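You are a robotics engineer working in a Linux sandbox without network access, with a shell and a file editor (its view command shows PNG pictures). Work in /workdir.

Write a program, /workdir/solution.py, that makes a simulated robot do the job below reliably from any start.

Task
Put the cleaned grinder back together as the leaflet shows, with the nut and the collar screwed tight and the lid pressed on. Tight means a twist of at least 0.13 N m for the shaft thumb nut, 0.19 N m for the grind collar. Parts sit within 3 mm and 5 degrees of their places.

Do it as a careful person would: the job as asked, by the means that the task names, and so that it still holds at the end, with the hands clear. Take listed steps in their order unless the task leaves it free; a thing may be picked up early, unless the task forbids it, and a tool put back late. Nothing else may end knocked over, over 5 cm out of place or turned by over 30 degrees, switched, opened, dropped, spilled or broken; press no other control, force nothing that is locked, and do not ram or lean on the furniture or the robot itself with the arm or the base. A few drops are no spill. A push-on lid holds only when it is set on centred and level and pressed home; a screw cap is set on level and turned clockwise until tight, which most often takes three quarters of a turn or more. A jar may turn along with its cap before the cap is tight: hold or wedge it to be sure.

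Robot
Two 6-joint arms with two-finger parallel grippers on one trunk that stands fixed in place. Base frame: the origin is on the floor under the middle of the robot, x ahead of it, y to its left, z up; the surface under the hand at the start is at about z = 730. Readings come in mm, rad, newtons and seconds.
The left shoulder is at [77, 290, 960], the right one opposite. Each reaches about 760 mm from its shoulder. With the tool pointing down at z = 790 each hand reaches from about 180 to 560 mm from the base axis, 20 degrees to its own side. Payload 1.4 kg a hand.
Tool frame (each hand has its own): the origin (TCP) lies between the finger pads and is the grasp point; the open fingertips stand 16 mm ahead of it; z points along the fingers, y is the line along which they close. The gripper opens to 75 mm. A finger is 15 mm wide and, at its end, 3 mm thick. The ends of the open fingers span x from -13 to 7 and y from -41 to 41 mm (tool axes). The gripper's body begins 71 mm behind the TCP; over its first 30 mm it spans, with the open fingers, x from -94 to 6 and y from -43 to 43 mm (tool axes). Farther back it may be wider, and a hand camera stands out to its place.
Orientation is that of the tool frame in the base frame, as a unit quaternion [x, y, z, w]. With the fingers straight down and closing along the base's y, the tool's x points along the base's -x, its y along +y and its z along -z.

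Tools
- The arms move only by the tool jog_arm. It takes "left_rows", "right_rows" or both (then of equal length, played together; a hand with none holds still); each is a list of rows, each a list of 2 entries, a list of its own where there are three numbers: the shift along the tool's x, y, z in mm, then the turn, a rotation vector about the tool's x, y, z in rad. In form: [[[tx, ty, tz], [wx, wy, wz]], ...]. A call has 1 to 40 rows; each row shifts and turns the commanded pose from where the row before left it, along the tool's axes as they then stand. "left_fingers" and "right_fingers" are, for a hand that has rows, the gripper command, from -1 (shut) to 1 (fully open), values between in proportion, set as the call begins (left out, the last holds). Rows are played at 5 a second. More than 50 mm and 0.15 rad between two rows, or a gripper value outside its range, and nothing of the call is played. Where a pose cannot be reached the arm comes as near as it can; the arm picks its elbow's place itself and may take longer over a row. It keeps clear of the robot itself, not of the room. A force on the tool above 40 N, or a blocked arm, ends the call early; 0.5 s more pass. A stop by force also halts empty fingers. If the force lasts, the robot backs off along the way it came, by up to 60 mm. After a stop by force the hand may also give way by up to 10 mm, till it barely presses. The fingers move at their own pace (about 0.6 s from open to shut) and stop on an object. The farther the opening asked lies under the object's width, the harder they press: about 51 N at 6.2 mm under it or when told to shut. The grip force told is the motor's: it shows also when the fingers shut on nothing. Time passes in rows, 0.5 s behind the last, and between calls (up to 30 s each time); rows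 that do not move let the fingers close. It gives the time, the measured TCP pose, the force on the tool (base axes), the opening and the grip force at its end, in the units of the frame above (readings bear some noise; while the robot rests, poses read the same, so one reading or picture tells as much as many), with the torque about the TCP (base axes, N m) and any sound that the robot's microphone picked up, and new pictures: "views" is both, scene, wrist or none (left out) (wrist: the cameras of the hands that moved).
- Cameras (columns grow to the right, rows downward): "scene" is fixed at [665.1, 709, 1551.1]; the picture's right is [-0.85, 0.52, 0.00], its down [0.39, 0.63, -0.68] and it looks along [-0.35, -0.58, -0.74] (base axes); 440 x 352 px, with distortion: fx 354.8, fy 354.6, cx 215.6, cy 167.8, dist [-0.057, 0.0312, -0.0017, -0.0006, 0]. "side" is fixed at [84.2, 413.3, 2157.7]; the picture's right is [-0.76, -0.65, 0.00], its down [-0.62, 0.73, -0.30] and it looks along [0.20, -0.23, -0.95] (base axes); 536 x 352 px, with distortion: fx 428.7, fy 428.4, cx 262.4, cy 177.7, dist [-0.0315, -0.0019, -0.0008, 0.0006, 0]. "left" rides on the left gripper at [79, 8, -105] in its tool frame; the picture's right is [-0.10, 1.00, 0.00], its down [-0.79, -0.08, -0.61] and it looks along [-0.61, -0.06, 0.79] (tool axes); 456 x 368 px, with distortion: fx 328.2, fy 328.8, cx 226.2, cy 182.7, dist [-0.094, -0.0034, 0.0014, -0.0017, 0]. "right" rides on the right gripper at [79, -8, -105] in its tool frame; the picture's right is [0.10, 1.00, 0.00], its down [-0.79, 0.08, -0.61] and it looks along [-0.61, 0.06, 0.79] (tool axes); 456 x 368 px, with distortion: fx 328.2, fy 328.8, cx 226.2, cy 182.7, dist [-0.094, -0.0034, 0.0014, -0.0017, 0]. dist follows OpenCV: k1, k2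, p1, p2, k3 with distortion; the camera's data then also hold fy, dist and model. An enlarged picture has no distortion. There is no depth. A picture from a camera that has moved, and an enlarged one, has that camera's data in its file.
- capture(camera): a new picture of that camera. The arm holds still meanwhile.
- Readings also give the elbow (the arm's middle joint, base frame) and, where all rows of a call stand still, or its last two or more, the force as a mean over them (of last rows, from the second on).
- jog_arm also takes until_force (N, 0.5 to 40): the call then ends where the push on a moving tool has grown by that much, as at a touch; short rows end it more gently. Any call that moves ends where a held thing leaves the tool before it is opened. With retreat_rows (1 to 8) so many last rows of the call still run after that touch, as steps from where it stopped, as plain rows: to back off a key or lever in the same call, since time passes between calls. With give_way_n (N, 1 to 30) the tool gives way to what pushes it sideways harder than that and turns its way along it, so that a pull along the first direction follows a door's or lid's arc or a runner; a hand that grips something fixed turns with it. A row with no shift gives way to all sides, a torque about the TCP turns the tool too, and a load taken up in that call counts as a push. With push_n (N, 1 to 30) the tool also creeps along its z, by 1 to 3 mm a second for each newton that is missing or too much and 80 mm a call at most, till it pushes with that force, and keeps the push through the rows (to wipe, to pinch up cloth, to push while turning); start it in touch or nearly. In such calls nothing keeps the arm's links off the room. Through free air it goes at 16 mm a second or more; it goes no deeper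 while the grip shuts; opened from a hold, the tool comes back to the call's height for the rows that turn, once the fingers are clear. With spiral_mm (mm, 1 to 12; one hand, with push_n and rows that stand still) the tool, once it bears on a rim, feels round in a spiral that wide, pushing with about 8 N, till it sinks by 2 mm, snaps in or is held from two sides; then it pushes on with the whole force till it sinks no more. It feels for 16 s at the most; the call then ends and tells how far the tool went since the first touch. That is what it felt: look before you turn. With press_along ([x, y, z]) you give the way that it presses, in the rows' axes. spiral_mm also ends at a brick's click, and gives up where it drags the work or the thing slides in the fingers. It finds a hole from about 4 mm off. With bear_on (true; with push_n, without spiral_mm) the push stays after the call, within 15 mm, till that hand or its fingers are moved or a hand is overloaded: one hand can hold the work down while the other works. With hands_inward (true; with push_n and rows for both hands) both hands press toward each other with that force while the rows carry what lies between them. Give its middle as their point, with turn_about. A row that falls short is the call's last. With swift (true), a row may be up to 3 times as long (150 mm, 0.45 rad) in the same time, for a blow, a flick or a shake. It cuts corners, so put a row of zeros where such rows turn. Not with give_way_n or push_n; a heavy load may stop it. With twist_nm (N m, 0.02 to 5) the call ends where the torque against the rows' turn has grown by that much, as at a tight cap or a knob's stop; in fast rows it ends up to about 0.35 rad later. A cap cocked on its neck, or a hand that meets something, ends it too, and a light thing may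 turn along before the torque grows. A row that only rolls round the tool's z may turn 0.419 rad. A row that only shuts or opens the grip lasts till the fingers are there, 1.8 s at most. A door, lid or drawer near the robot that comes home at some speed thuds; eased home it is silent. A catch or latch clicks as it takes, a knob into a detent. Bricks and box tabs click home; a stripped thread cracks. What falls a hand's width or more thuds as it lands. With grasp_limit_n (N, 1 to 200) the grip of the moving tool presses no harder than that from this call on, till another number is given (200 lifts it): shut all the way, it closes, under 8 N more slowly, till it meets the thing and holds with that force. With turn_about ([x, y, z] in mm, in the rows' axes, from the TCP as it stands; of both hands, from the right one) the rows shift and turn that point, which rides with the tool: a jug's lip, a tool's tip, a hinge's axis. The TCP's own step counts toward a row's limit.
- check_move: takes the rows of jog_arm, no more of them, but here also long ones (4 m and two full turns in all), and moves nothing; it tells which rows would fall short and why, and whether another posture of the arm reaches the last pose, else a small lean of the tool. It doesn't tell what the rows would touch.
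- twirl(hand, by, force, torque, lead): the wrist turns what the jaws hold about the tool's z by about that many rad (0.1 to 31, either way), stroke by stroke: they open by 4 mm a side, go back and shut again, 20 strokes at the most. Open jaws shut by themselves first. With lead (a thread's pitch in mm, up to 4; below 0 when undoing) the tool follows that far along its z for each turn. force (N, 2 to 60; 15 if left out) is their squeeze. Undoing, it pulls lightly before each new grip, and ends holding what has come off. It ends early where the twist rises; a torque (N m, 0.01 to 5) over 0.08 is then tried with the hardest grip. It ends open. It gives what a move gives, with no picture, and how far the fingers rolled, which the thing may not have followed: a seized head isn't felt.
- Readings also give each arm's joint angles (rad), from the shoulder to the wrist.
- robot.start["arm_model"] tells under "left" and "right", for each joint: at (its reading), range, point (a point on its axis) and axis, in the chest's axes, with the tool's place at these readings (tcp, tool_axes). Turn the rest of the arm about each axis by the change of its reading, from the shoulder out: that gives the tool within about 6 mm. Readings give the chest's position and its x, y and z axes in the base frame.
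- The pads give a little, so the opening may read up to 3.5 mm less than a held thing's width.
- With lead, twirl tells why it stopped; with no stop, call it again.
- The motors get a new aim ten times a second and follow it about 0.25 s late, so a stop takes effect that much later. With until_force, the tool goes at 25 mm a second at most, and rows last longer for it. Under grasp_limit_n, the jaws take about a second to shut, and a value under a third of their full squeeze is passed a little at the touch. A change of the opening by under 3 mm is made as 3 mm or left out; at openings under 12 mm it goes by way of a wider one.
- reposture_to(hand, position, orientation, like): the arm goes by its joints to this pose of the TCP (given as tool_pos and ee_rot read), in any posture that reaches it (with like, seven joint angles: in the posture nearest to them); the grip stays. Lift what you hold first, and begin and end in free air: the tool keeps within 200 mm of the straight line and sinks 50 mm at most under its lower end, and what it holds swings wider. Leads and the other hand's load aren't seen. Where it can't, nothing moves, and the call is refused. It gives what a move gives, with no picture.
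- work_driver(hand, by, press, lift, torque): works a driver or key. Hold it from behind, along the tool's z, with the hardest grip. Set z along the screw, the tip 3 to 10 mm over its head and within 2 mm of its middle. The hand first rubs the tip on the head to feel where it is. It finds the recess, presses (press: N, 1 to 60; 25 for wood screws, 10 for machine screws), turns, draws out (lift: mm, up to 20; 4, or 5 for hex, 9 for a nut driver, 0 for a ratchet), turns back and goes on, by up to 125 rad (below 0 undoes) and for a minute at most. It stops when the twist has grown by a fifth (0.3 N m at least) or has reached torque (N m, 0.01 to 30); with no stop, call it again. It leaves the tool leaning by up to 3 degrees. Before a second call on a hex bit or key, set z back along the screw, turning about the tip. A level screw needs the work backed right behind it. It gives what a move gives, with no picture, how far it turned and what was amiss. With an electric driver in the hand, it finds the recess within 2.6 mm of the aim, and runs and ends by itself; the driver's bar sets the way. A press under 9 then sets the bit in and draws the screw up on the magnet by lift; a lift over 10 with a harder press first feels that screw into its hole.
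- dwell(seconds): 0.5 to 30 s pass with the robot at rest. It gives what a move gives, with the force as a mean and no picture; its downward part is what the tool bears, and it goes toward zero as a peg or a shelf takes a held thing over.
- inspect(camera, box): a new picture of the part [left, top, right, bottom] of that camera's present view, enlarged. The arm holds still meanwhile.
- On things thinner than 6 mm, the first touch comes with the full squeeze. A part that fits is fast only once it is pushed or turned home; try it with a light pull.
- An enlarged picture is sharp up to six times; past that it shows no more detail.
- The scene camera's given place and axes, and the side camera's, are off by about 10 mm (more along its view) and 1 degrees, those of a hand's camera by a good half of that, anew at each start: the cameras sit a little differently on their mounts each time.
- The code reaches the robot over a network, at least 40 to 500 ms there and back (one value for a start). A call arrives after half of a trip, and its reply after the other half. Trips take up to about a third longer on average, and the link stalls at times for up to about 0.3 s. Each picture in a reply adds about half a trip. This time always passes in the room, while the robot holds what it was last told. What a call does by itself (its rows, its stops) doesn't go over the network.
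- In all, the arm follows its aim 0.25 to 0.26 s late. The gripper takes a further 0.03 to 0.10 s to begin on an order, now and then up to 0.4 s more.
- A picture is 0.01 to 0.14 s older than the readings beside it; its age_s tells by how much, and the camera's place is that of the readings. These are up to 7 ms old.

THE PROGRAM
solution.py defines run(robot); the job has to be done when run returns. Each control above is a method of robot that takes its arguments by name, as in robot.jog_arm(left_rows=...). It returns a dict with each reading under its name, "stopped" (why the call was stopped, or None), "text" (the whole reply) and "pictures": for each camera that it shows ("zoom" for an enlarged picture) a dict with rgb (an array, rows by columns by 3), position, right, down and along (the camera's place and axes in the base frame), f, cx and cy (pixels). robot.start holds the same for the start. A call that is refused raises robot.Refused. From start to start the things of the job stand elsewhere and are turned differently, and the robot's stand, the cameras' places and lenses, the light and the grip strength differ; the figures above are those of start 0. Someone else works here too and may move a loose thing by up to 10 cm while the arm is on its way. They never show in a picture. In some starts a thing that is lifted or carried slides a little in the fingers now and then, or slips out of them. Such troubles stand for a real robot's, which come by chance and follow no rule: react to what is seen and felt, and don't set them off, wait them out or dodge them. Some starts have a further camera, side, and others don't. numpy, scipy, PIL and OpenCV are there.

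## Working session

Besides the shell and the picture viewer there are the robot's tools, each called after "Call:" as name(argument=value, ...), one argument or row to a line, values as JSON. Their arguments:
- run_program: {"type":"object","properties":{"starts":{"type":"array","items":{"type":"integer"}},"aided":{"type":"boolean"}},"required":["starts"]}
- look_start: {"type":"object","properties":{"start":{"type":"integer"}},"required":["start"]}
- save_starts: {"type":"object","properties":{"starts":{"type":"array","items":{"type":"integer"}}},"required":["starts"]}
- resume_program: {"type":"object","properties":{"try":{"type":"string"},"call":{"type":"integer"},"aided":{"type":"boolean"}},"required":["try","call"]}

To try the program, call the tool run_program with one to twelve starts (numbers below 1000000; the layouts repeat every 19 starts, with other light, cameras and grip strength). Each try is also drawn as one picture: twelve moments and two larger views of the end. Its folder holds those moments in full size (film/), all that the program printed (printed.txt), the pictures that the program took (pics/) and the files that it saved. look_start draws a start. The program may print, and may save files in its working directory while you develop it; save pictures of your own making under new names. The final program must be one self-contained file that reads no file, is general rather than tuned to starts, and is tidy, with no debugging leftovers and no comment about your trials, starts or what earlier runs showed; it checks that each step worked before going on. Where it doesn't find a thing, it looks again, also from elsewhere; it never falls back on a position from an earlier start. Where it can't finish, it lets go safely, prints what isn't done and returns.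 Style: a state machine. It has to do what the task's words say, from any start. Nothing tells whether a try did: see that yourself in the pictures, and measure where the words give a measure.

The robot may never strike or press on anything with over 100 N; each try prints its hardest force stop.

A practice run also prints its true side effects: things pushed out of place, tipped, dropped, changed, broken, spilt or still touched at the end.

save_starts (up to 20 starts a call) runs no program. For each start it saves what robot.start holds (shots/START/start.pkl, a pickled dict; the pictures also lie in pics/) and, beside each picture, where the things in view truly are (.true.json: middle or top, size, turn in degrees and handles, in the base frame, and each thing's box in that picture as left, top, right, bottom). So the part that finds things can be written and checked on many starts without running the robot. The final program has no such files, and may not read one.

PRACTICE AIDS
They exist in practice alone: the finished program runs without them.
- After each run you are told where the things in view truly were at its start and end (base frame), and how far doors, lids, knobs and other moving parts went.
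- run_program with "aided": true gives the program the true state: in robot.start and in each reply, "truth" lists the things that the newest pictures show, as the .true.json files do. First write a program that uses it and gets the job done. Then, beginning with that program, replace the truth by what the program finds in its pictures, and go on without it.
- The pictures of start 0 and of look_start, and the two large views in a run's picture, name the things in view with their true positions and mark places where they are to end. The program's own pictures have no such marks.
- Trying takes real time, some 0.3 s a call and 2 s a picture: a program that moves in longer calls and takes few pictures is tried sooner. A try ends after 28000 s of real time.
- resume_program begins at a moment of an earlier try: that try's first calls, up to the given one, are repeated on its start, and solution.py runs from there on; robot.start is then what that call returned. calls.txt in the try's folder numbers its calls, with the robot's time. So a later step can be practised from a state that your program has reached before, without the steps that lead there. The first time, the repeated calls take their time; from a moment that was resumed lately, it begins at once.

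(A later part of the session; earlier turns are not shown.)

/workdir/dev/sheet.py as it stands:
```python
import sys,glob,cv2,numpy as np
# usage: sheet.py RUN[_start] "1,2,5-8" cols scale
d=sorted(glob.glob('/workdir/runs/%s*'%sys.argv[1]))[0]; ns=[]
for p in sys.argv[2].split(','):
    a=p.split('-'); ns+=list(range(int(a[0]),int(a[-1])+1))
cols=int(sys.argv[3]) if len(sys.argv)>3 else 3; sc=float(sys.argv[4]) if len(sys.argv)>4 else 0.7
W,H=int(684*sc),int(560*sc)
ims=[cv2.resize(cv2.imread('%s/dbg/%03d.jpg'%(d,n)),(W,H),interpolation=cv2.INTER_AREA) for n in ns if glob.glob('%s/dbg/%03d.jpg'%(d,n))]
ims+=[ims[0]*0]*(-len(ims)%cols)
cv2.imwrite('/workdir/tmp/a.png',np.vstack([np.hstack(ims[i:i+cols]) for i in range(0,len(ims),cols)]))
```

Call:
run_program(
  starts=[26,20,32,24,0,8,17,6],
  aided=true,
)

```text
start 26: the program ran to its end; ended at 616 s after 419 calls; force stops 0; side effects: none; picture: runs/035_start26/film.png
truly, at the start (base frame, mm): blue grinder body middle [313.0, -20.0, 827.0], turned -91.0 degrees; catch cup middle [318.0, 86.0, 769.0], turned -47.0 degrees; grinder chute middle [207.0, 203.0, 757.0], turned 138.0 degrees; brass sweeper middle [211.0, 424.0, 736.0], turned 117.0 degrees; cone burr middle [363.0, 276.0, 748.0], turned -31.0 degrees; white spacer middle [325.0, 355.0, 750.0], turned -91.0 degrees; carrier spring middle [417.0, 77.0, 747.0], turned -23.0 degrees; carrier spring middle [279.0, 237.0, 747.0], turned 149.0 degrees; carrier spring middle [391.0, 110.0, 747.0], turned 26.0 degrees; red burr carrier middle [349.0, 179.0, 752.0], turned -88.0 degrees; ring burr middle [349.0, 426.0, 741.0], turned -57.0 degrees; orange bean guard middle [182.0, -314.0, 755.0], turned -90.0 degrees; blue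 hopper middle [266.0, -391.0, 758.0], turned 19.0 degrees; rubber bellows middle [419.0, -241.0, 759.0], turned -74.0 degrees; shaft thumb nut middle [422.0, 291.0, 746.0], turned -173.0 degrees; grind collar middle [280.0, -165.0, 762.0], turned 176.0 degrees
truly, at the end (base frame, mm): blue grinder body middle [313.0, -20.0, 827.0], turned -91.0 degrees; catch cup middle [318.0, 86.0, 769.0], turned -47.0 degrees; grinder chute middle [207.0, 203.0, 757.0], turned 138.0 degrees; brass sweeper middle [211.0, 424.0, 736.0], turned 117.0 degrees; cone burr middle [363.0, 276.0, 748.0], turned -31.0 degrees; white spacer middle [325.0, 355.0, 750.0], turned -91.0 degrees; carrier spring middle [386.0, -22.0, 877.0], turned -51.0 degrees; carrier spring middle [333.0, 9.0, 877.0], turned 137.0 degrees; carrier spring middle [333.0, -50.0, 877.0], turned 44.0 degrees; red burr carrier middle [356.0, -20.0, 888.0], turned -92.0 degrees; ring burr middle [350.0, -20.0, 894.0], turned -169.0 degrees; orange bean guard middle [182.0, -314.0, 755.0], turned -90.0 degrees; blue hopper middle [266.0, -391.0, 758.0], turned 19.0 degrees; rubber bellows middle [419.0, -241.0, 759.0], turned -74.0 degrees; shaft thumb nut middle [422.0, 291.0, 746.0], turned -173.0 degrees; grind collar middle [351.0, -21.0, 905.0], turned 167.0 degrees
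surveyed [c65 t69 r60]
== spring [c70 t82 r73]
take the spring is not where it was
   truth [([432.0, 19.0, 747.0], -22.0, 0), ([279.0, 237.0, 747.0], 149.0, 0), ([333.0, -50.0, 877.0], 44.0, 0)] z 0.0409384073742558
CHECKPOINT spring call 111 [c111 t153 r155]
== spring [c111 t153 r155]
take the spring is not where it was
   truth [([432.0, 19.0, 747.0], -22.0, 0), ([334.0, 9.0, 877.0], 137.0, 0), ([333.0, -50.0, 877.0], 44.0, 0)] z 0.07320823298493906
CHECKPOINT spring call 159 [c159 t221 r228]
== spring [c159 t221 r228]
take the spring is not where it was
   truth [([386.0, -22.0, 877.0], -51.0, 0), ([334.0, 9.0, 877.0], 137.0, 0), ([333.0, -50.0, 877.0], 44.0, 0)] z 130.10276131220098
CHECKPOINT spring call 197 [c197 t277 r293]
== carrier [c197 t277 r293]
take the left arm was stopped: stopped in row 3 (left hand): the held thing left the tool; the commanded pose is now the measured one
   truth [([357.0, -21.0, 888.0], -92.0, 0)] z 136.12164883749654
CHECKPOINT carrier call 237 [c237 t340 r360]
== ring [c237 t340 r360]
   truth [([350.0, -20.0, 894.0], -169.0, 0)] z 143.11313606822353
CHECKPOINT ring call 267 [c267 t384 r416]
== collar [c267 t384 r416]
   truth [([351.0, -21.0, 909.0], -168.0, 0)] z 146.63979761247253
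CHECKPOINT collar call 301 [c301 t431 r480]
collar z 142.65378165913944
CHECKPOINT collared call 375 [c375 t583 r751]
== guard [c375 t583 r751]
take the guard is not where it was
take the guard is not where it was
take the guard is not where it was
UnboundLocalError: cannot access local variable 'arm' where it is not associated with a value
[c419 t615 r779]

start 20: the program ran to its end; ended at 223 s after 150 calls; force stops 0; side effects: gr spring0 is still touched; picture: runs/035_start20/film.png
truly, at the start (base frame, mm): blue grinder body middle [506.0, -80.0, 827.0], turned 85.0 degrees; catch cup middle [453.0, 53.0, 769.0], turned -115.0 degrees; grinder chute middle [649.0, 15.0, 757.0], turned -4.0 degrees; brass sweeper middle [427.0, 218.0, 746.0], turned -147.0 degrees; cone burr middle [379.0, 394.0, 738.0], turned -122.0 degrees; white spacer middle [477.0, 319.0, 750.0], turned -90.0 degrees; carrier spring middle [550.0, 28.0, 747.0], turned 59.0 degrees; carrier spring middle [520.0, 150.0, 747.0], turned 94.0 degrees; carrier spring middle [555.0, 172.0, 747.0], turned 82.0 degrees; red burr carrier middle [598.0, 114.0, 752.0], turned -90.0 degrees; ring burr middle [629.0, 206.0, 751.0], turned 149.0 degrees; orange bean guard middle [327.0, -365.0, 752.0], turned -28.0 degrees; blue hopper middle [496.0, -428.0, 758.0], turned 83.0 degrees; rubber bellows middle [639.0, -256.0, 759.0], turned -32.0 degrees; shaft thumb nut middle [537.0, 375.0, 736.0], turned -30.0 degrees; grind collar middle [498.0, -232.0, 762.0], turned 31.0 degrees
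truly, at the end (base frame, mm): blue grinder body middle [506.0, -80.0, 827.0], turned 85.0 degrees; catch cup middle [453.0, 53.0, 769.0], turned -115.0 degrees; grinder chute middle [649.0, 15.0, 757.0], turned -4.0 degrees; brass sweeper middle [427.0, 218.0, 746.0], turned -147.0 degrees; cone burr middle [379.0, 394.0, 738.0], turned -122.0 degrees; white spacer middle [477.0, 319.0, 750.0], turned -90.0 degrees; carrier spring middle [485.0, -48.0, 889.0], turned 76.0 degrees; carrier spring middle [520.0, 150.0, 747.0], turned 94.0 degrees; carrier spring middle [555.0, 172.0, 747.0], turned 82.0 degrees; red burr carrier middle [598.0, 114.0, 752.0], turned -90.0 degrees; ring burr middle [629.0, 206.0, 751.0], turned 149.0 degrees; orange bean guard middle [327.0, -365.0, 752.0], turned -28.0 degrees; blue hopper middle [496.0, -428.0, 758.0], turned 83.0 degrees; rubber bellows middle [639.0, -256.0, 759.0], turned -32.0 degrees; shaft thumb nut middle [537.0, 375.0, 736.0], turned -30.0 degrees; grind collar middle [498.0, -232.0, 762.0], turned 31.0 degrees
surveyed [c65 t64 r55]
== spring [c70 t75 r67]
insert the spring does not go in
<run_path>.Setback: the spring does not go in
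[c150 t223 r248]

start 32: the program ran to its end; ended at 543 s after 349 calls; force stops 0; side effects: none; picture: runs/035_start32/film.png
truly, at the start (base frame, mm): blue grinder body middle [433.0, 23.0, 827.0], turned 87.0 degrees; catch cup middle [276.0, 141.0, 769.0], turned 115.0 degrees; grinder chute middle [208.0, 222.0, 757.0], turned 9.0 degrees; brass sweeper middle [193.0, 393.0, 746.0], turned 53.0 degrees; cone burr middle [347.0, 430.0, 743.0], turned -149.0 degrees; white spacer middle [330.0, 370.0, 750.0], turned -90.0 degrees; carrier spring middle [395.0, 222.0, 747.0], turned 169.0 degrees; carrier spring middle [348.0, 254.0, 747.0], turned -2.0 degrees; carrier spring middle [358.0, 209.0, 747.0], turned -15.0 degrees; red burr carrier middle [451.0, 140.0, 752.0], turned -1.0 degrees; ring burr middle [518.0, 302.0, 749.0], turned -85.0 degrees; orange bean guard middle [408.0, -419.0, 755.0], turned 64.0 degrees; blue hopper middle [283.0, -291.0, 758.0], turned 169.0 degrees; rubber bellows middle [504.0, -103.0, 759.0], turned -167.0 degrees; shaft thumb nut middle [444.0, 333.0, 746.0], turned 73.0 degrees; grind collar middle [292.0, -177.0, 762.0], turned -71.0 degrees
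truly, at the end (base frame, mm): blue grinder body middle [433.0, 23.0, 827.0], turned 87.0 degrees; catch cup middle [276.0, 141.0, 769.0], turned 115.0 degrees; grinder chute middle [208.0, 222.0, 757.0], turned 9.0 degrees; brass sweeper middle [193.0, 393.0, 746.0], turned 53.0 degrees; cone burr middle [347.0, 430.0, 743.0], turned -149.0 degrees; white spacer middle [330.0, 370.0, 750.0], turned -90.0 degrees; carrier spring middle [395.0, 222.0, 747.0], turned 169.0 degrees; carrier spring middle [348.0, 254.0, 747.0], turned -2.0 degrees; carrier spring middle [358.0, 209.0, 747.0], turned -15.0 degrees; red burr carrier middle [451.0, 140.0, 752.0], turned -1.0 degrees; ring burr middle [518.0, 302.0, 749.0], turned -85.0 degrees; orange bean guard middle [422.0, 21.0, 896.0], turned 88.0 degrees; blue hopper middle [393.0, 26.0, 940.0], turned 171.0 degrees; rubber bellows middle [403.0, 25.0, 969.0], turned -153.0 degrees; shaft thumb nut middle [444.0, 333.0, 746.0], turned 73.0 degrees; grind collar middle [361.0, 30.0, 891.0], turned -67.0 degrees
surveyed [c65 t64 r61]
== collar [c70 t75 r75]
insert the collar cannot be seated as it is held
   truth [([359.0, 24.0, 892.0], -73.0, 54)] z 129.46158657884052
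CHECKPOINT collar call 89 [c89 t100 r106]
screw no hand can turn the collar
collar z 129.46158657884052
CHECKPOINT collared call 90 [c90 t103 r107]
== guard [c90 t103 r107]
insert the guard does not go in
   truth [([421.0, 21.0, 896.0], 83.0, 87)] z 139.80607306717684
CHECKPOINT guard call 209 [c209 t309 r491]
== hopper [c209 t309 r491]
take the right arm was stopped: out of reach
insert the hopper does not go in
   truth [([393.0, 25.0, 940.0], 174.0, 18)] z 181.4114446069692
CHECKPOINT hopper call 328 [c328 t509 r864]
== bellows [c328 t509 r864]
insert the bellows is not in the fingers as it was
   truth [([403.0, 25.0, 969.0], -153.0, 19)] z 209.06563852066142
CHECKPOINT bellows call 347 [c347 t538 r895]
KeyError: 'lid'
[c349 t542 r898]

start 24: the program ran to its end; ended at 579 s after 389 calls; force stops 0; side effects: gr bellows is still touched; picture: runs/035_start24/film.png
truly, at the start (base frame, mm): blue grinder body middle [477.0, 45.0, 827.0], turned -90.0 degrees; catch cup middle [429.0, 161.0, 769.0], turned -138.0 degrees; grinder chute middle [302.0, 195.0, 741.0], turned -177.0 degrees; brass sweeper middle [344.0, 427.0, 746.0], turned -87.0 degrees; cone burr middle [566.0, 398.0, 748.0], turned 152.0 degrees; white spacer middle [480.0, 420.0, 750.0], turned -90.0 degrees; carrier spring middle [544.0, 217.0, 747.0], turned -147.0 degrees; carrier spring middle [476.0, 265.0, 747.0], turned -15.0 degrees; carrier spring middle [481.0, 300.0, 747.0], turned 26.0 degrees; red burr carrier middle [591.0, 156.0, 752.0], turned 93.0 degrees; ring burr middle [446.0, 487.0, 746.0], turned -177.0 degrees; orange bean guard middle [614.0, -284.0, 755.0], turned 63.0 degrees; blue hopper middle [381.0, -303.0, 758.0], turned -18.0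 degrees; rubber bellows middle [523.0, -169.0, 759.0], turned -166.0 degrees; shaft thumb nut middle [508.0, 522.0, 736.0], turned 24.0 degrees; grind collar middle [415.0, -105.0, 762.0], turned -90.0 degrees
truly, at the end (base frame, mm): blue grinder body middle [474.0, 54.0, 827.0], turned -98.0 degrees; catch cup middle [429.0, 161.0, 769.0], turned -138.0 degrees; grinder chute middle [302.0, 195.0, 741.0], turned -177.0 degrees; brass sweeper middle [344.0, 427.0, 746.0], turned -87.0 degrees; cone burr middle [566.0, 398.0, 748.0], turned 152.0 degrees; white spacer middle [480.0, 420.0, 750.0], turned -90.0 degrees; carrier spring middle [544.0, 217.0, 747.0], turned -147.0 degrees; carrier spring middle [481.0, 300.0, 747.0], turned 26.0 degrees; red burr carrier middle [591.0, 156.0, 752.0], turned 93.0 degrees; ring burr middle [446.0, 487.0, 746.0], turned -177.0 degrees; orange bean guard middle [511.0, 49.0, 924.0], turned 84.0 degrees; blue hopper middle [511.0, 49.0, 937.0], turned 18.0 degrees; rubber bellows middle [361.0, -430.0, 973.0], turned 159.0 degrees; shaft thumb nut middle [508.0, 522.0, 736.0], turned 24.0 degrees; grind collar middle [512.0, 49.0, 905.0], turned -71.0 degrees; walnut bellows lid middle [561.0, -367.0, 749.0], turned -44.0 degrees
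surveyed [c65 t55 r50]
== collar [c70 t66 r63]
take the collar is not where it was
   truth [([515.0, 45.0, 909.0], -62.0, 0)] z 146.48551831565499
CHECKPOINT collar call 102 [c102 t107 r114]
collar z 142.49253973083046
CHECKPOINT collared call 203 [c203 t276 r313]
== guard [c203 t276 r313]
   truth [([511.0, 49.0, 924.0], 84.0, 0)] z 168.62016098171762
CHECKPOINT guard call 283 [c283 t414 r510]
== hopper [c283 t414 r510]
   truth [([511.0, 49.0, 937.0], 18.0, 0)] z 179.24108406109053
CHECKPOINT hopper call 333 [c333 t488 r633]
== bellows [c333 t488 r633]
   truth [([508.0, 50.0, 1003.0], -146.0, 5)] z 244.26252564442882
CHECKPOINT bellows call 386 [c386 t573 r826]
KeyError: 'lid'
[c389 t579 r833]

start 0: the program ran to its end; ended at 615 s after 387 calls; force stops 0; side effects: none; picture: runs/035_start0/film.png
truly, at the start (base frame, mm): blue grinder body middle [488.0, 5.0, 827.0], turned 82.0 degrees; catch cup middle [401.0, 115.0, 769.0], turned -82.0 degrees; grinder chute middle [319.0, 210.0, 757.0], turned -172.0 degrees; brass sweeper middle [320.0, 375.0, 746.0], turned 147.0 degrees; cone burr middle [455.0, 465.0, 738.0], turned -162.0 degrees; white spacer middle [414.0, 368.0, 750.0], turned -89.0 degrees; carrier spring middle [436.0, 204.0, 747.0], turned 21.0 degrees; carrier spring middle [381.0, 213.0, 747.0], turned 127.0 degrees; carrier spring middle [420.0, 168.0, 747.0], turned 62.0 degrees; red burr carrier middle [509.0, 194.0, 752.0], turned -105.0 degrees; ring burr middle [599.0, 362.0, 750.0], turned 119.0 degrees; orange bean guard middle [535.0, -393.0, 755.0], turned -7.0 degrees; blue hopper middle [407.0, -345.0, 758.0], turned 101.0 degrees; rubber bellows middle [596.0, -112.0, 759.0], turned -8.0 degrees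; shaft thumb nut middle [499.0, 344.0, 746.0], turned -7.0 degrees; grind collar middle [379.0, -141.0, 762.0], turned 137.0 degrees
truly, at the end (base frame, mm): blue grinder body middle [487.0, 5.0, 827.0], turned 82.0 degrees; catch cup middle [401.0, 115.0, 769.0], turned -82.0 degrees; grinder chute middle [319.0, 210.0, 757.0], turned -172.0 degrees; brass sweeper middle [449.0, 10.0, 876.0], turned 82.0 degrees; cone burr middle [449.0, 10.0, 890.0], turned 137.0 degrees; white spacer middle [449.0, 11.0, 901.0], turned -151.0 degrees; carrier spring middle [436.0, 204.0, 747.0], turned 21.0 degrees; carrier spring middle [381.0, 213.0, 747.0], turned 127.0 degrees; carrier spring middle [420.0, 168.0, 747.0], turned 62.0 degrees; red burr carrier middle [509.0, 194.0, 752.0], turned -105.0 degrees; ring burr middle [599.0, 362.0, 750.0], turned 119.0 degrees; orange bean guard middle [535.0, -393.0, 755.0], turned -7.0 degrees; blue hopper middle [407.0, -345.0, 758.0], turned 101.0 degrees; rubber bellows middle [596.0, -112.0, 759.0], turned -8.0 degrees; shaft thumb nut middle [450.0, 10.0, 909.0], turned -60.0 degrees; grind collar middle [379.0, -141.0, 762.0], turned 137.0 degrees
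surveyed [c65 t62 r62]
== sweeper [c70 t74 r73]
   truth [([449.0, 10.0, 876.0], 82.0, 0)] z 129.97024181424706
CHECKPOINT sweeper call 105 [c105 t140 r161]
== cone [c105 t140 r161]
   truth [([449.0, 10.0, 890.0], 138.0, 0)] z 141.3512658180738
CHECKPOINT cone call 139 [c139 t198 r241]
== spacer [c139 t198 r241]
   truth [([450.0, 11.0, 901.0], -148.0, 0)] z 158.8999707833973
CHECKPOINT spacer call 180 [c180 t253 r329]
== nut [c180 t253 r329]
   truth [([450.0, 10.0, 916.0], -34.0, 0)] z 170.0151946228296
CHECKPOINT nut call 238 [c238 t349 r489]
CHECKPOINT tight call 387 [c387 t615 r934]
[c387 t615 r934]

start 8: the program ran to its end; ended at 97 s after 88 calls; force stops 0; side effects: none; picture: runs/035_start8/film.png
truly, at the start (base frame, mm): blue grinder body middle [567.0, -31.0, 822.0], turned 8.0 degrees; catch cup middle [494.0, 117.0, 769.0], turned 87.0 degrees; grinder chute middle [226.0, 22.0, 755.0], turned 134.0 degrees; brass sweeper middle [231.0, 357.0, 743.0], turned -121.0 degrees; cone burr middle [439.0, 322.0, 748.0], turned -63.0 degrees; white spacer middle [380.0, 420.0, 750.0], turned -90.0 degrees; carrier spring middle [380.0, 173.0, 747.0], turned -120.0 degrees; carrier spring middle [319.0, 229.0, 747.0], turned 142.0 degrees; carrier spring middle [425.0, 198.0, 747.0], turned -99.0 degrees; red burr carrier middle [487.0, 234.0, 752.0], turned -84.0 degrees; ring burr middle [438.0, 490.0, 741.0], turned -110.0 degrees; orange bean guard middle [393.0, -228.0, 755.0], turned 13.0 degrees; blue hopper middle [241.0, -233.0, 758.0], turned -170.0 degrees; rubber bellows middle [409.0, -78.0, 759.0], turned -114.0 degrees; shaft thumb nut middle [244.0, 438.0, 746.0], turned -176.0 degrees; grind collar middle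 [306.0, -134.0, 762.0], turned -12.0 degrees
truly, at the end (base frame, mm): blue grinder body middle [567.0, -31.0, 822.0], turned 8.0 degrees; catch cup middle [494.0, 117.0, 769.0], turned 87.0 degrees; grinder chute middle [226.0, 22.0, 755.0], turned 134.0 degrees; brass sweeper middle [231.0, 357.0, 743.0], turned -121.0 degrees; cone burr middle [439.0, 322.0, 748.0], turned -63.0 degrees; white spacer middle [380.0, 420.0, 750.0], turned -90.0 degrees; carrier spring middle [380.0, 173.0, 747.0], turned -120.0 degrees; carrier spring middle [319.0, 229.0, 747.0], turned 142.0 degrees; carrier spring middle [425.0, 198.0, 747.0], turned -99.0 degrees; red burr carrier middle [487.0, 234.0, 752.0], turned -84.0 degrees; ring burr middle [438.0, 490.0, 741.0], turned -110.0 degrees; orange bean guard middle [393.0, -228.0, 755.0], turned 13.0 degrees; blue hopper middle [241.0, -233.0, 758.0], turned -170.0 degrees; rubber bellows middle [409.0, -78.0, 759.0], turned -114.0 degrees; shaft thumb nut middle [244.0, 438.0, 746.0], turned -176.0 degrees; grind collar middle [306.0, -134.0, 762.0], turned -12.0 degrees
surveyed [c65 t55 r55]
== sweeper [c70 t71 r76]
take no way to take the sweeper
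take the sweeper is not where it was
take the sweeper is not where it was
UnboundLocalError: cannot access local variable 'arm' where it is not associated with a value
[c88 t97 r112]

start 17: the program ran to its end; ended at 348 s after 180 calls; force stops 0; side effects: gr spring0 is still touched; picture: runs/035_start17/film.png
truly, at the start (base frame, mm): blue grinder body middle [488.0, -37.0, 827.0], turned -122.0 degrees; catch cup middle [322.0, 85.0, 769.0], turned 72.0 degrees; grinder chute middle [218.0, 66.0, 755.0], turned 37.0 degrees; brass sweeper middle [241.0, 283.0, 746.0], turned 46.0 degrees; cone burr middle [273.0, 431.0, 744.0], turned 136.0 degrees; white spacer middle [370.0, 374.0, 750.0], turned -90.0 degrees; carrier spring middle [478.0, 98.0, 747.0], turned 102.0 degrees; carrier spring middle [449.0, 69.0, 747.0], turned 99.0 degrees; carrier spring middle [331.0, 203.0, 747.0], turned -156.0 degrees; red burr carrier middle [492.0, 170.0, 752.0], turned -90.0 degrees; ring burr middle [512.0, 259.0, 751.0], turned 165.0 degrees; orange bean guard middle [322.0, -285.0, 755.0], turned 116.0 degrees; blue hopper middle [416.0, -393.0, 758.0], turned -117.0 degrees; rubber bellows middle [417.0, -227.0, 759.0], turned -111.0 degrees; shaft thumb nut middle [429.0, 342.0, 746.0], turned -120.0 degrees; grind collar middle [309.0, -152.0, 762.0], turned -90.0 degrees
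truly, at the end (base frame, mm): blue grinder body middle [488.0, -38.0, 827.0], turned -122.0 degrees; catch cup middle [322.0, 85.0, 769.0], turned 72.0 degrees; grinder chute middle [218.0, 66.0, 755.0], turned 37.0 degrees; brass sweeper middle [241.0, 283.0, 746.0], turned 46.0 degrees; cone burr middle [273.0, 431.0, 744.0], turned 136.0 degrees; white spacer middle [370.0, 374.0, 750.0], turned -90.0 degrees; carrier spring middle [526.0, -20.0, 884.0], turned 123.0 degrees; carrier spring middle [449.0, 69.0, 747.0], turned 99.0 degrees; carrier spring middle [332.0, 203.0, 747.0], turned -156.0 degrees; red burr carrier middle [492.0, 170.0, 752.0], turned -90.0 degrees; ring burr middle [512.0, 259.0, 751.0], turned 165.0 degrees; orange bean guard middle [322.0, -285.0, 755.0], turned 116.0 degrees; blue hopper middle [416.0, -393.0, 758.0], turned -117.0 degrees; rubber bellows middle [417.0, -227.0, 759.0], turned -111.0 degrees; shaft thumb nut middle [429.0, 342.0, 746.0], turned -120.0 degrees; grind collar middle [309.0, -152.0, 762.0], turned -90.0 degrees
surveyed [c65 t66 r57]
== spring [c70 t79 r75]
insert the spring does not go in
<run_path>.Setback: the spring does not go in
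[c180 t348 r490]

start 6: the program ran to its end; ended at 92 s after 70 calls; force stops 0; side effects: none; picture: runs/035_start6/film.png
truly, at the start (base frame, mm): blue grinder body middle [536.0, -187.0, 822.0], turned -54.0 degrees; catch cup middle [344.0, 59.0, 769.0], turned 174.0 degrees; grinder chute middle [236.0, -113.0, 750.0], turned -88.0 degrees; brass sweeper middle [287.0, 251.0, 746.0], turned -81.0 degrees; cone burr middle [232.0, 196.0, 745.0], turned -6.0 degrees; white spacer middle [380.0, 270.0, 750.0], turned -90.0 degrees; carrier spring middle [446.0, 70.0, 747.0], turned 45.0 degrees; carrier spring middle [358.0, 0.0, 747.0], turned 41.0 degrees; red burr carrier middle [410.0, 166.0, 752.0], turned -17.0 degrees; ring burr middle [529.0, 235.0, 751.0], turned 44.0 degrees; orange bean guard middle [282.0, -363.0, 755.0], turned -144.0 degrees; blue hopper middle [349.0, -457.0, 758.0], turned -18.0 degrees; rubber bellows middle [458.0, -341.0, 759.0], turned 171.0 degrees; shaft thumb nut middle [286.0, 396.0, 736.0], turned -26.0 degrees; grind collar middle [358.0, -198.0, 762.0], turned -76.0 degrees; walnut bellows lid middle [525.0, -449.0, 749.0], turned -94.0 degrees
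truly, at the end (base frame, mm): blue grinder body middle [536.0, -187.0, 822.0], turned -54.0 degrees; catch cup middle [344.0, 59.0, 769.0], turned 174.0 degrees; grinder chute middle [236.0, -113.0, 750.0], turned -88.0 degrees; brass sweeper middle [287.0, 251.0, 746.0], turned -81.0 degrees; cone burr middle [232.0, 196.0, 745.0], turned -6.0 degrees; white spacer middle [380.0, 270.0, 750.0], turned -90.0 degrees; red burr carrier middle [410.0, 166.0, 752.0], turned -17.0 degrees; ring burr middle [529.0, 235.0, 751.0], turned 44.0 degrees; orange bean guard middle [282.0, -363.0, 755.0], turned -144.0 degrees; blue hopper middle [349.0, -457.0, 758.0], turned -18.0 degrees; rubber bellows middle [458.0, -341.0, 759.0], turned 171.0 degrees; shaft thumb nut middle [286.0, 396.0, 736.0], turned -26.0 degrees; grind collar middle [358.0, -198.0, 762.0], turned -76.0 degrees; walnut bellows lid middle [525.0, -449.0, 749.0], turned -94.0 degrees; grinder parts board middle [400.0, -105.0, 749.0], turned -90.0 degrees; grinder leaflet middle [696.0, 188.0, 863.0], turned -92.0 degrees
surveyed [c65 t73 r65]
[c70 t91 r88]
```

```bash
cd /workdir; awk '/== spring/{f=1} f' runs/035_start20/dbg.txt | cut -c1-170 | head -120
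```

```text
== spring [c70 t75 r67]
   plan_grasp 4.8s ('left', 1.23, 23, 'pitch 50', 'pad [-0.96 -1.67 15.8 ]')
   pic5 l spring 0.59/98 moved(cam) [3.9 0.2 1.6] err [ 2.3 -0.   0. ] tilt 0.0/0
   plan_grasp 0.2s ('left', 1.23, 23, 'pitch 50', 'pad [-0.96 -1.67 15.8 ]')
   grip (23,) -> 22.8 read-aim [0.21 0.45 2.52]
   grip (23,) -> 22.8 read-aim [0.03 0.51 3.31]
   grip (23,) -> 22.8 read-aim [ 1.29 -0.5   4.96]
   grip (23,) -> 22.8 read-aim [-0.15 -0.    3.41]
   settle miss [ 0.52 -0.62  0.23] bias [-0.48  0.19 -3.68]
   pic6 l spring 0.57/94 moved(cam) [ 0.8  0.9 -2. ] err [2.2 0.8 0. ] tilt 0.0/0
   grip (14,) -> 13.6 read-aim [-0.07 -0.71  3.27]
   settle miss [0.91 1.   0.33] bias [-0.48  0.19 -3.68]
   grip (0, 20) -> 8.8 read-aim [ 1.23 -1.81  4.57]
   pic7 l body 0.65/808 moved(cam) [4.1 0.7 0.9] err [ 1.1  1.5 -0. ] tilt 0.0/0
   pic7 l spring 0.74/75 moved(cam) [ 0.2  0.8 -0.1] err [0.9 2.9 0.1] tilt 3.1/1
   glide miss [-0.07 -0.89 -1.25] bias [-0.06 -0.71 -1.  ]
   pic8 l body 0.60/630 moved(cam) [0.  0.2 0.3] err [ 1.2  1.1 -0. ] tilt 0.0/0
   pic8 l spring 0.70/58 moved(cam) [-0.   0.5 -3.1] err [-0.8  3.5  0.4] tilt 0.2/4
   pic9 r body 0.72/1017 moved(cam) [ 1.4 -2.5 -0.2] err [ 2.2  0.5 -0.1] tilt 0.0/0
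   pic9 r spring 0.84/30 moved(cam) [-2.9 -0.7 -2.8] err [1.1 1.6 0.4] tilt 0.4/4
   glide miss [ 0.4   0.11 -0.04] bias [ 0.14 -0.66 -1.02]
   advance miss [-0.43  0.73 -2.16]
   offset [-0.55 -0.74  7.88] tilt 0.2
   wiggle miss [-0.7  -1.76  2.18]
   offset [2.01 0.13 4.64] tilt 0.5
   advance miss [-0.36 -1.06  0.7 ]
   offset [1.25 0.24 4.54] tilt 0.6
   pic10 l body 0.67/576 moved(cam) [ 0.9 -0.5  0.1] err [ 1.8  1.4 -0. ] tilt 0.0/0
   pic10 l spring 0.89/56 moved(cam) [ 0.9  1.3 -0.3] err [1.6 3.5 1.6] tilt 1.9/4
   pic11 r body 0.68/880 moved(cam) [ 0.1  0.1 -0. ] err [ 1.8  1.4 -0. ] tilt 0.0/0
   pic11 r spring 0.78/20 moved(cam) [-0. -0.  0.] err [1.7 3.5 1.6] tilt 1.8/4
   offset [1.75 0.8  6.62] tilt 1.8
   glide miss [ 0.37  0.28 -0.52] bias [ 0.44 -0.43 -1.44]
   pic12 l body 0.61/608 moved(cam) [-0.4  0.3  0.1] err [ 1.9  1.3 -0. ] tilt 0.0/0
   pic12 l spring 0.63/56 moved(cam) [ 0.2 -0.4  0. ] err [2.2 2.4 1.5] tilt 1.0/5
   pic13 r body 0.69/912 moved(cam) [ 0.  0. -0.] err [ 2.   1.2 -0. ] tilt 0.0/0
   pic13 r spring 0.74/27 moved(cam) [0.3 0.3 0.2] err [2.  2.7 1.6] tilt 1.2/5
   glide miss [ 0.13 -0.02 -0.17] bias [ 0.51 -0.44 -1.52]
   advance miss [-0.6   0.06 -3.91]
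   offset [ 0.21 -0.87  9.68] tilt 0.7
   wiggle miss [ 0.28 -1.65  3.01]
   offset [1.76 0.88 5.62] tilt 0.7
   advance miss [ 0.57 -0.98 -0.25]
   offset [0.99 0.99 5.49] tilt 0.7
   pic14 l body 0.71/572 moved(cam) [-0.7 -0.1 -0.1] err [ 2.  1. -0.] tilt 0.0/0
   pic14 l spring 0.92/57 moved(cam) [-0.3  0.4 -0.1] err [1.7 3.  1.3] tilt 0.9/5
   pic15 r body 0.68/890 moved(cam) [-0. -0. -0.] err [ 2.  1. -0.] tilt 0.0/0
   pic15 r spring 0.72/21 moved(cam) [-0.1  0.3  0.1] err [1.9 3.2 1.5] tilt 0.7/5
   offset [1.61 1.1  6.51] tilt 0.7
   glide miss [ 0.78 -0.28  1.07] bias [ 1.13 -0.66 -0.66]
   pic16 l body 0.63/581 moved(cam) [ 0.7 -0.   0.1] err [ 2.1  0.9 -0. ] tilt 0.0/0
   pic16 l spring FAIL moved(cam) [0. 0. 0.] err [2.4 3.1 1.3] tilt 0.1/6
   pic17 r body 0.69/885 moved(cam) [-0.2 -0.3 -0.1] err [ 2.1  0.9 -0. ] tilt 0.0/0
   pic17 r spring 0.71/21 moved(cam) [-0.   0.2  0.1] err [2.4 3.3 1.4] tilt 0.2/6
   glide miss [-0.25 -0.86 -0.78] bias [ 1.   -1.1  -1.05]
   advance miss [-1.06 -0.36 -4.7 ]
   offset [ 0.56 -0.91 10.43] tilt 0.4
   wiggle miss [-0.3  -2.41  2.76]
   offset [2.53 0.66 6.63] tilt 0.4
   advance miss [-0.06 -1.9  -1.38]
   offset [1.97 0.69 6.64] tilt 0.4
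   pic18 l body 0.70/560 moved(cam) [ 0.5  0.2 -0.2] err [ 2.2  1.  -0. ] tilt 0.0/0
   pic18 l spring 0.90/54 moved(cam) [ 0.1 -0.3 -0. ] err [3.  3.2 1.4] tilt 0.6/5
   pic19 r body 0.69/882 moved(cam) [-0.  -0.1 -0.1] err [ 2.2  0.9 -0. ] tilt 0.0/0
   pic19 r spring 0.82/21 moved(cam) [-0.1  0.1 -0. ] err [3.1 3.2 1.4] tilt 0.5/5
   offset [1.61 0.91 6.44] tilt 0.5
   glide miss [ 0.06  0.59 -0.17] bias [ 1.04 -0.62 -1.19]
   pic20 l body 0.61/591 moved(cam) [ 0.9  0.2 -0. ] err [ 2.2  1.  -0. ] tilt 0.0/0
   pic20 l spring 0.68/38 moved(cam) [ 0.  -0.3  0. ] err [3.  2.6 1.4] tilt 0.7/6
   pic21 r body 0.69/900 moved(cam) [ 0. -0. -0.] err [ 2.3  0.9 -0. ] tilt 0.0/0
   pic21 r spring 0.65/27 moved(cam) [0.3 0.1 0.2] err [2.8 2.9 1.5] tilt 0.9/6
   advance miss [-1.24  1.79 -4.39]
   offset [-1.39 -1.81 10.11] tilt 0.5
   wiggle miss [ 0.43 -2.03  3.14]
   offset [1.93 1.34 5.9 ] tilt 0.7
   advance miss [-0.01 -2.5  -0.56]
   offset [2.49 1.08 5.8 ] tilt 0.6
   pic22 l body 0.69/565 moved(cam) [ 0.4 -0.2 -0.3] err [ 2.3  1.  -0. ] tilt 0.0/0
   pic22 l spring 0.90/54 moved(cam) [-0.3  0.2 -0. ] err [1.9 3.4 1.4] tilt 0.9/5
   pic23 r body 0.69/878 moved(cam) [-0. -0. -0.] err [ 2.3  1.  -0. ] tilt 0.0/0
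   pic23 r spring 0.79/22 moved(cam) [-0.4  0.  -0.1] err [2.3 3.2 1.4] tilt 0.1/5
   offset [1.61 0.9  6.46] tilt 0.1
   glide miss [ 0.11 -0.3  -0.87] bias [ 1.13 -0.86 -1.88]
   pic24 l body 0.62/605 moved(cam) [0.3 0.5 0. ] err [ 2.3  1.  -0. ] tilt 0.0/0
   pic24 l spring 0.56/57 moved(cam) [ 0.3 -0.2 -0.2] err [2.4 3.1 1.5] tilt 1.4/5
   pic25 r body 0.69/910 moved(cam) [ 0. -0.  0.] err [ 2.4  1.  -0. ] tilt 0.0/0
   pic25 r spring 0.74/26 moved(cam) [0.5 0.5 0.6] err [2.1 3.9 1.8] tilt 1.4/5
   glide miss [-0.24  0.49 -0.57] bias [ 1.01 -0.61 -2.17]
   advance miss [-2.25  1.55 -4.41]
   offset [-0.76 -2.93 10.2 ] tilt 0.7
   wiggle miss [-0.37 -1.75 -0.52]
   offset [1.75 0.26 9.72] tilt 0.1
   wiggle miss [-0.28 -2.86  3.25]
   offset [2.94 0.89 5.42] tilt 0.5
   advance miss [ 0.37 -2.19 -0.28]
   offset [2.08 1.26 5.54] tilt 0.5
   pic26 l body 0.70/565 moved(cam) [-0.3 -0.  -0.3] err [ 2.4  0.9 -0. ] tilt 0.0/0
   pic26 l spring 0.91/54 moved(cam) [-0.5  0.4 -0.1] err [1.9 3.2 1.2] tilt 1.3/6
   pic27 r body 0.69/891 moved(cam) [-0. -0. -0.] err [ 2.4  0.9 -0. ] tilt 0.0/0
   pic27 r spring 0.80/22 moved(cam) [-0.4  0.1 -0. ] err [2.3 3.1 1.3] tilt 1.0/6
   offset [1.41 0.9  6.37] tilt 1.0
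   glide miss [-0.83 -1.31  0.54] bias [ 0.35 -1.66 -1.74]
   pic28 l body 0.64/595 moved(cam) [ 1.2  0.2 -0. ] err [ 2.4  1.  -0. ] tilt 0.0/0
   pic28 l spring 0.61/53 moved(cam) [ 0.2 -0.4 -0. ] err [2.5 3.4 1.5] tilt 2.2/5
   pic29 r body 0.70/898 moved(cam) [-0. -0.  0.] err [ 2.5  0.9 -0. ] tilt 0.0/0
   pic29 r spring 0.79/23 moved(cam) [-0.   0.2  0.1] err [2.6 3.5 1.6] tilt 2.4/5
   glide miss [0.08 0.93 0.2 ] bias [ 0.39 -1.2  -1.64]
   advance miss [-0.32  2.4  -4.65]
   offset [-2.14 -1.44 10.43] tilt 0.7
   wiggle miss [-0.29 -0.45 -0.78]
   offset [ 0.53 -0.11 10.2 ] tilt 0.1
   wiggle miss [ 0.16 -1.22 -0.91]
   offset [ 1.15  0.68 10.09] tilt 0.3
   pic30 l body 0.67/582 moved(cam) [ 1.  -0.3 -0.4] err [ 2.6  1.1 -0. ] tilt 0.0/0
   pic30 l spring 0.73/49 moved(cam) [-1.  -1.3  0. ] err [2.2 2.5 0.3] tilt 2.2/7
   pic31 r body 0.68/881 moved(cam) [-0.1 -0.   0. ] err [ 2.6  1.1 -0. ] tilt 0.0/0
   pic31 r spring 0.80/32 moved(cam) [-0.7 -0.3 -0.6] err [2.8 1.8 0.3] tilt 2.0/7
   offset [-0.85  0.54  9.28] tilt 2.0
insert the spring does not go in
Traceback (most recent call last):
```

```bash
cd /workdir; awk '/surveyed/{f=1} f' runs/035_start17/dbg.txt | cut -c1-150 | head -75
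```

```text
surveyed [c65 t66 r57]
   pic3 l body 0.65/1953 moved(cam) [ 0.5  3.6 10.3] err [8.4 1.2 0.4] tilt 6.0/8
   pic4 r body 0.79/1988 moved(cam) [ 6.5 -6.8 -0.2] err [6.8 1.7 0.9] tilt 6.7/8
== spring [c70 t79 r75]
   plan_grasp 4.7s ('left', 1.4, 23, 'pitch 50', 'pad [-0.96 -1.67 15.8 ]')
   pic5 l spring 0.54/98 moved(cam) [2.6 1.2 5.7] err [3.  0.2 0. ] tilt 0.0/0
   plan_grasp 0.2s ('left', 1.39, 23, 'pitch 50', 'pad [-0.96 -1.67 15.8 ]')
   grip (23,) -> 23.3 read-aim [-0.99 -0.6   0.94]
   settle miss [ 1.29  1.19 -0.92] bias [0. 0. 0.]
   pic6 l spring 0.49/96 moved(cam) [ 0.8 -0.   0.5] err [ 2.8 -0.   0. ] tilt 0.0/0
   grip (14,) -> 14.3 read-aim [-0.85 -1.23  0.72]
   settle miss [ 0.93  1.3  -0.7 ] bias [0. 0. 0.]
   grip (0, 20) -> 8.0 read-aim [-0.55 -1.23  0.82]
   pic7 l body 0.55/616 moved(cam) [-6.3  0.2 -1.4] err [3.  0.7 0.8] tilt 7.1/8
   pic7 l spring 0.70/68 moved(cam) [ 0.2  0.5 -0. ] err [ 4.4 -5.4  0.3] tilt 6.0/3
   pic8 l body 0.61/751 moved(cam) [1.7 0.6 0. ] err [3.  0.9 1. ] tilt 7.1/8
   pic8 l spring 0.64/71 moved(cam) [-0.   0.1 -0.3] err [ 8.  -0.4  0.3] tilt 7.2/3
   glide miss [ 0.26 -0.28 -0.2 ] bias [ 0.2  -0.23 -0.16]
   pic9 l body 0.65/516 moved(cam) [-1.3 -0.1 -1.2] err [2.1 0.9 0.9] tilt 7.3/8
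   pic9 l spring 0.61/54 moved(cam) [ 0.1  0.1 -0.3] err [ 7.3 -0.3 -0.5] tilt 6.9/3
   pic10 r body 0.72/825 moved(cam) [-2.1  1.4 -0.1] err [1.6 0.8 0.6] tilt 7.4/8
   pic10 r spring 0.69/20 moved(cam) [ 4.7  1.2 -3.1] err [ 3.1  0.9 -0.4] tilt 6.8/3
   glide miss [ 0.12 -2.22 -0.66] bias [ 0.26 -1.34 -0.49]
   pic11 l body 0.64/522 moved(cam) [ 0.9  0.3 -0.3] err [ 2.8  0.4 -0.1] tilt 7.5/8
   pic11 l spring 0.68/50 moved(cam) [ 0.   0.1 -0.1] err [ 3.2  0.8 -0.1] tilt 7.7/4
   pic12 r body 0.68/721 moved(cam) [-0.  -0.1  0. ] err [ 2.7  0.4 -0.1] tilt 7.5/8
   pic12 r spring 0.70/32 moved(cam) [ 0.   0.1 -0.1] err [ 3.2  0.8 -0.1] tilt 7.6/4
   advance miss [-0.22 -0.89 -6.14]
   offset [ 0.7   0.42 11.87] tilt 0.4
   wiggle miss [ 4.04 -1.57  2.06]
   offset [2.71 3.59 8.5 ] tilt 0.7
   wiggle miss [ 3.5  -1.88 -0.89]
   offset [2.73 3.34 8.13] tilt 0.6
   advance miss [ 3.01 -1.67 -2.64]
   offset [2.47 3.21 7.71] tilt 1.0
   wiggle miss [ 3.45 -1.57 -1.47]
   offset [2.36 3.37 7.9 ] tilt 0.4
   wiggle miss [ 3.83 -0.77 -1.34]
   offset [1.81 3.97 7.86] tilt 0.8
   pic13 l body 0.63/456 moved(cam) [-0.9 -0.4 -0.5] err [ 2.6  0.4 -0.3] tilt 7.5/8
   pic13 l spring 0.87/43 moved(cam) [ 0.2  0.6 -0.3] err [2.7 1.1 0.1] tilt 9.4/4
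   pic14 r body 0.71/766 moved(cam) [-0.  -0.1  0. ] err [ 2.6  0.4 -0.3] tilt 7.5/8
   pic14 r spring FAIL moved(cam) [0. 0. 0.] err [2.7 1.1 0.1] tilt 9.4/4
   offset [2.67 3.11 9.47] tilt 5.9
   glide miss [ 0.48  0.51 -1.43] bias [ 0.65 -0.93 -1.64]
   pic15 l body 0.60/466 moved(cam) [-0.   0.4  0.3] err [ 2.6  0.4 -0.1] tilt 7.5/8
   pic15 l spring 0.74/54 moved(cam) [ 0.1  0.1 -0.1] err [3.2 1.4 1. ] tilt 8.5/6
   pic16 r body 0.69/713 moved(cam) [-0.  0.  0.] err [ 2.6  0.4 -0.1] tilt 7.5/8
   pic16 r spring FAIL moved(cam) [0. 0. 0.] err [3.2 1.4 1.1] tilt 8.5/6
   advance miss [ 0.16 -0.71 -6.72]
   offset [ 0.02  1.05 12.4 ] tilt 1.1
   wiggle miss [ 3.91 -1.3   2.61]
   offset [2.55 3.57 8.45] tilt 1.1
   wiggle miss [ 3.73 -1.08 -0.96]
   offset [2.1  3.71 8.07] tilt 0.8
   advance miss [ 1.61 -3.61 -3.21]
   offset [4.09 1.47 8.55] tilt 1.1
   wiggle miss [ 3.51 -1.38 -0.92]
   offset [2.4  3.46 8.16] tilt 0.9
   wiggle miss [ 3.02 -2.02 -1.31]
   offset [2.86 2.91 8.26] tilt 0.9
   pic17 l body 0.60/458 moved(cam) [ 0.6 -0.2 -0. ] err [ 2.6  1.5 -0.1] tilt 7.5/8
   pic17 l spring 0.85/46 moved(cam) [-0.1  0.1 -0.3] err [2.6 1.9 1.1] tilt 8.7/5
   pic18 r body 0.68/729 moved(cam) [-0.1 -0.   0. ] err [ 2.6  1.5 -0. ] tilt 7.5/8
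   pic18 r spring FAIL moved(cam) [0. 0. 0.] err [2.6 1.9 1.1] tilt 8.7/5
   offset [1.74 3.19 9.12] tilt 1.3
   glide miss [-2.27 -0.28 -1.49] bias [-1.16 -1.15 -2.83]
   pic19 l body 0.59/475 moved(cam) [0.2 0.3 0.1] err [2.6 1.6 0. ] tilt 7.5/8
   pic19 l spring 0.79/59 moved(cam) [-0.   0.  -0.3] err [2.6 1.6 1.5] tilt 7.2/5
   pic20 r body 0.68/707 moved(cam) [-0. -0.  0.] err [2.5 1.6 0.1] tilt 7.5/8
   pic20 r spring 0.66/25 moved(cam) [-0.3 -0.2  0.3] err [2.9 1.4 1.4] tilt 7.2/5
   glide miss [1.52 1.72 0.04] bias [-0.4  -0.29 -2.81]
   pic21 l body 0.61/445 moved(cam) [-0.6  0.   0. ] err [2.5 1.6 0.1] tilt 7.5/8
   pic21 l spring 0.81/50 moved(cam) [ 0.  0. -0.] err [2.4 1.5 0.8] tilt 7.4/5
   pic22 r body 0.68/696 moved(cam) [-0.  0. -0.] err [2.5 1.6 0.1] tilt 7.5/8
```

```bash
cd /workdir; awk '/== spring/{f=1} f' runs/035_start26/dbg.txt | grep -v "grip\|glide" | cut -c1-150 | head -60
```

```text
== spring [c70 t82 r73]
   plan_grasp 5.4s ('left', 1.36, 23, 'pitch 50', 'pad [ 1.93  0.   15.8 ]')
   pic5 l spring 0.60/98 moved(cam) [ 2.  -0.6 -0.5] err [0.4 0.8 0. ] tilt 0.0/0
   plan_grasp 0.3s ('left', 1.39, 23, 'pitch 45', 'pad [ 2.05 -0.55 15.62]')
   pic6 l spring FAIL moved(cam) [0. 0. 0.] err [ 26.4 -32.2   0. ] tilt 0.0/0
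take the spring is not where it was
   plan_grasp 1.6s ('left', 1.46, 23, 'pitch 50', 'pad [ 0.96 -1.67 15.8 ]')
   plan_grasp 0.3s ('left', 1.46, 23, 'pitch 50', 'pad [ 0.96 -1.67 15.8 ]')
   settle miss [ 1.26  1.27 -1.17] bias [0. 0. 0.]
   settle miss [-0.22  0.59 -0.46] bias [ 1.32  0.39 -0.56]
   pic7 l body 0.67/608 moved(cam) [3.1 0.9 0.8] err [ 0.4  2.  -0. ] tilt 0.0/0
   pic7 l spring 0.72/75 moved(cam) [-0.1 -0.2  1.1] err [ 3.9  0.8 -0.4] tilt 1.8/1
   pic8 l body 0.64/625 moved(cam) [0.  0.2 0. ] err [ 0.3  2.2 -0. ] tilt 0.0/0
   pic8 l spring 0.60/75 moved(cam) [-0.1 -0.2  1.8] err [ 3.8 -1.3 -0.3] tilt 0.7/2
   pic9 l body 0.63/718 moved(cam) [-0.9  0.2  0. ] err [-0.1  2.2 -0. ] tilt 0.0/0
   pic9 l spring 0.69/44 moved(cam) [ 0.   0.  -0.3] err [ 3.7 -1.7 -1. ] tilt 0.4/2
   pic10 r body 0.75/873 moved(cam) [ 2.9 -5.2 -1.1] err [-0.5  2.1 -0. ] tilt 0.0/0
   pic10 r spring 0.66/24 moved(cam) [2.1 2.1 3.7] err [ 1.   0.6 -0. ] tilt 0.7/2
   pic11 l body 0.63/722 moved(cam) [-0.3  0.2 -0.1] err [ 0.3  1.3 -0. ] tilt 0.0/0
   pic11 l spring 0.68/41 moved(cam) [ 0. -0.  0.] err [ 0.6  1.2 -0.3] tilt 0.3/2
   pic12 r body 0.74/767 moved(cam) [-0.   0.  -0.1] err [ 0.2  1.3 -0. ] tilt 0.0/0
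   pic12 r spring 0.65/36 moved(cam) [-0.1  0.2 -0.4] err [ 0.5  1.3 -0.3] tilt 0.7/2
   advance miss [ 0.13  0.38 -2.47]
   offset [-0.14 -0.34  8.18] tilt 0.2
   wiggle miss [ 2.15 -0.99  1.9 ]
   offset [-1.93  1.55  5.26] tilt 0.3
   advance miss [ 1.49 -1.09 -0.28]
   offset [-1.28  1.56  5.54] tilt 0.4
   pic13 l body 0.63/727 moved(cam) [ 0.7 -0.4 -0.4] err [ 0.2  1.5 -0. ] tilt 0.0/0
   pic13 l spring 0.76/34 moved(cam) [-0.9  0.   0.2] err [ 0.7  0.6 -0.4] tilt 0.6/1
   pic14 r body 0.73/749 moved(cam) [-0.1 -0.1 -0. ] err [ 0.2  1.5 -0. ] tilt 0.0/0
   pic14 r spring 0.72/33 moved(cam) [-0.7  0.4  0.7] err [ 1.1  1.4 -0.2] tilt 3.2/1
   offset [-0.12  1.15  5.84] tilt 3.2
   pic15 l body 0.64/559 moved(cam) [0.6 0.5 0.2] err [ 0.1  1.6 -0. ] tilt 0.0/0
   pic15 l spring FAIL moved(cam) [0. 0. 0.] err [ 0.6  0.8 -0. ] tilt 0.0/0
   pic16 r body 0.74/917 moved(cam) [ 0. -0. -0.] err [ 0.1  1.6 -0. ] tilt 0.0/0
   pic16 r spring 0.75/75 moved(cam) [-0.5  0.4  0.5] err [0.9 1.4 0.3] tilt 2.4/0
   offset [0.46 0.22 0.34] tilt 2.4
   truth [([432.0, 19.0, 747.0], -22.0, 0), ([279.0, 237.0, 747.0], 149.0, 0), ([333.0, -50.0, 877.0], 44.0, 0)] z 0.0409384073742558
CHECKPOINT spring call 111 [c111 t153 r155]
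== spring [c111 t153 r155]
   plan_grasp 1.1s ('right', 1.37, 23, 'pitch 50', 'pad [ 0.5  -1.86 15.8 ]')
   pic17 r spring 0.60/98 moved(cam) [1.6 2.1 0.4] err [-1.   0.2  0. ] tilt 0.0/0
   plan_grasp 0.1s ('right', 1.37, 23, 'pitch 50', 'pad [-0.   -1.93 15.8 ]')
   pic18 r spring FAIL moved(cam) [0. 0. 0.] err [-1.   0.2  0. ] tilt 0.0/0
take the spring is not where it was
   plan_grasp 1.1s ('right', 1.37, 23, 'pitch 50', 'pad [ 0.5   1.86 15.8 ]')
   pic19 r spring 0.58/98 moved(cam) [ 0.5  0.4 -0.8] err [-0.3 -0.5  0.1] tilt 0.7/0
   plan_grasp 0.1s ('right', 1.36, 23, 'pitch 50', 'pad [ 0.5   1.86 15.8 ]')
   settle miss [-0.6  -0.36 -1.09] bias [-1.42 -1.05 -3.12]
   pic20 r spring 0.45/94 moved(cam) [-0.1  2.5 -1.4] err [ 0.2 -1.4  0.1] tilt 0.6/0
   settle miss [ 0.    0.08 -0.69] bias [ 0.22 -1.34 -3.07]
   pic21 r body 0.72/662 moved(cam) [-1.3 -0.3  0. ] err [ 1.1  2.  -0.1] tilt 0.0/0
   pic21 r spring 0.75/73 moved(cam) [-0.3 -1.7  1.9] err [2.3 2.3 0.6] tilt 0.3/2
   pic22 r body 0.73/700 moved(cam) [-0.3  0.7 -0.1] err [ 1.   1.5 -0.1] tilt 0.0/0
   pic22 r spring 0.75/76 moved(cam) [-0.1 -0.1  0.4] err [ 2.4  2.3 -0.1] tilt 1.0/3
   pic23 r body 0.75/669 moved(cam) [1.9 0.1 0.2] err [ 0.9  1.7 -0. ] tilt 0.0/0
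   pic23 r spring 0.80/36 moved(cam) [-0.  -0.2  1.4] err [ 3.1  3.2 -0.1] tilt 0.4/2
   pic24 l body 0.65/792 moved(cam) [-0.4 -1.2  0.7] err [ 0.8  1.1 -0.1] tilt 0.0/0
   pic24 l spring 0.65/46 moved(cam) [-1.   1.2  2.3] err [1.2 1.7 0.3] tilt 0.7/2
```

```bash
cd /workdir; python3 dev/sheet.py 035_start17 "11-14,17,18" 3 0.8
```

```text
(no output)
```

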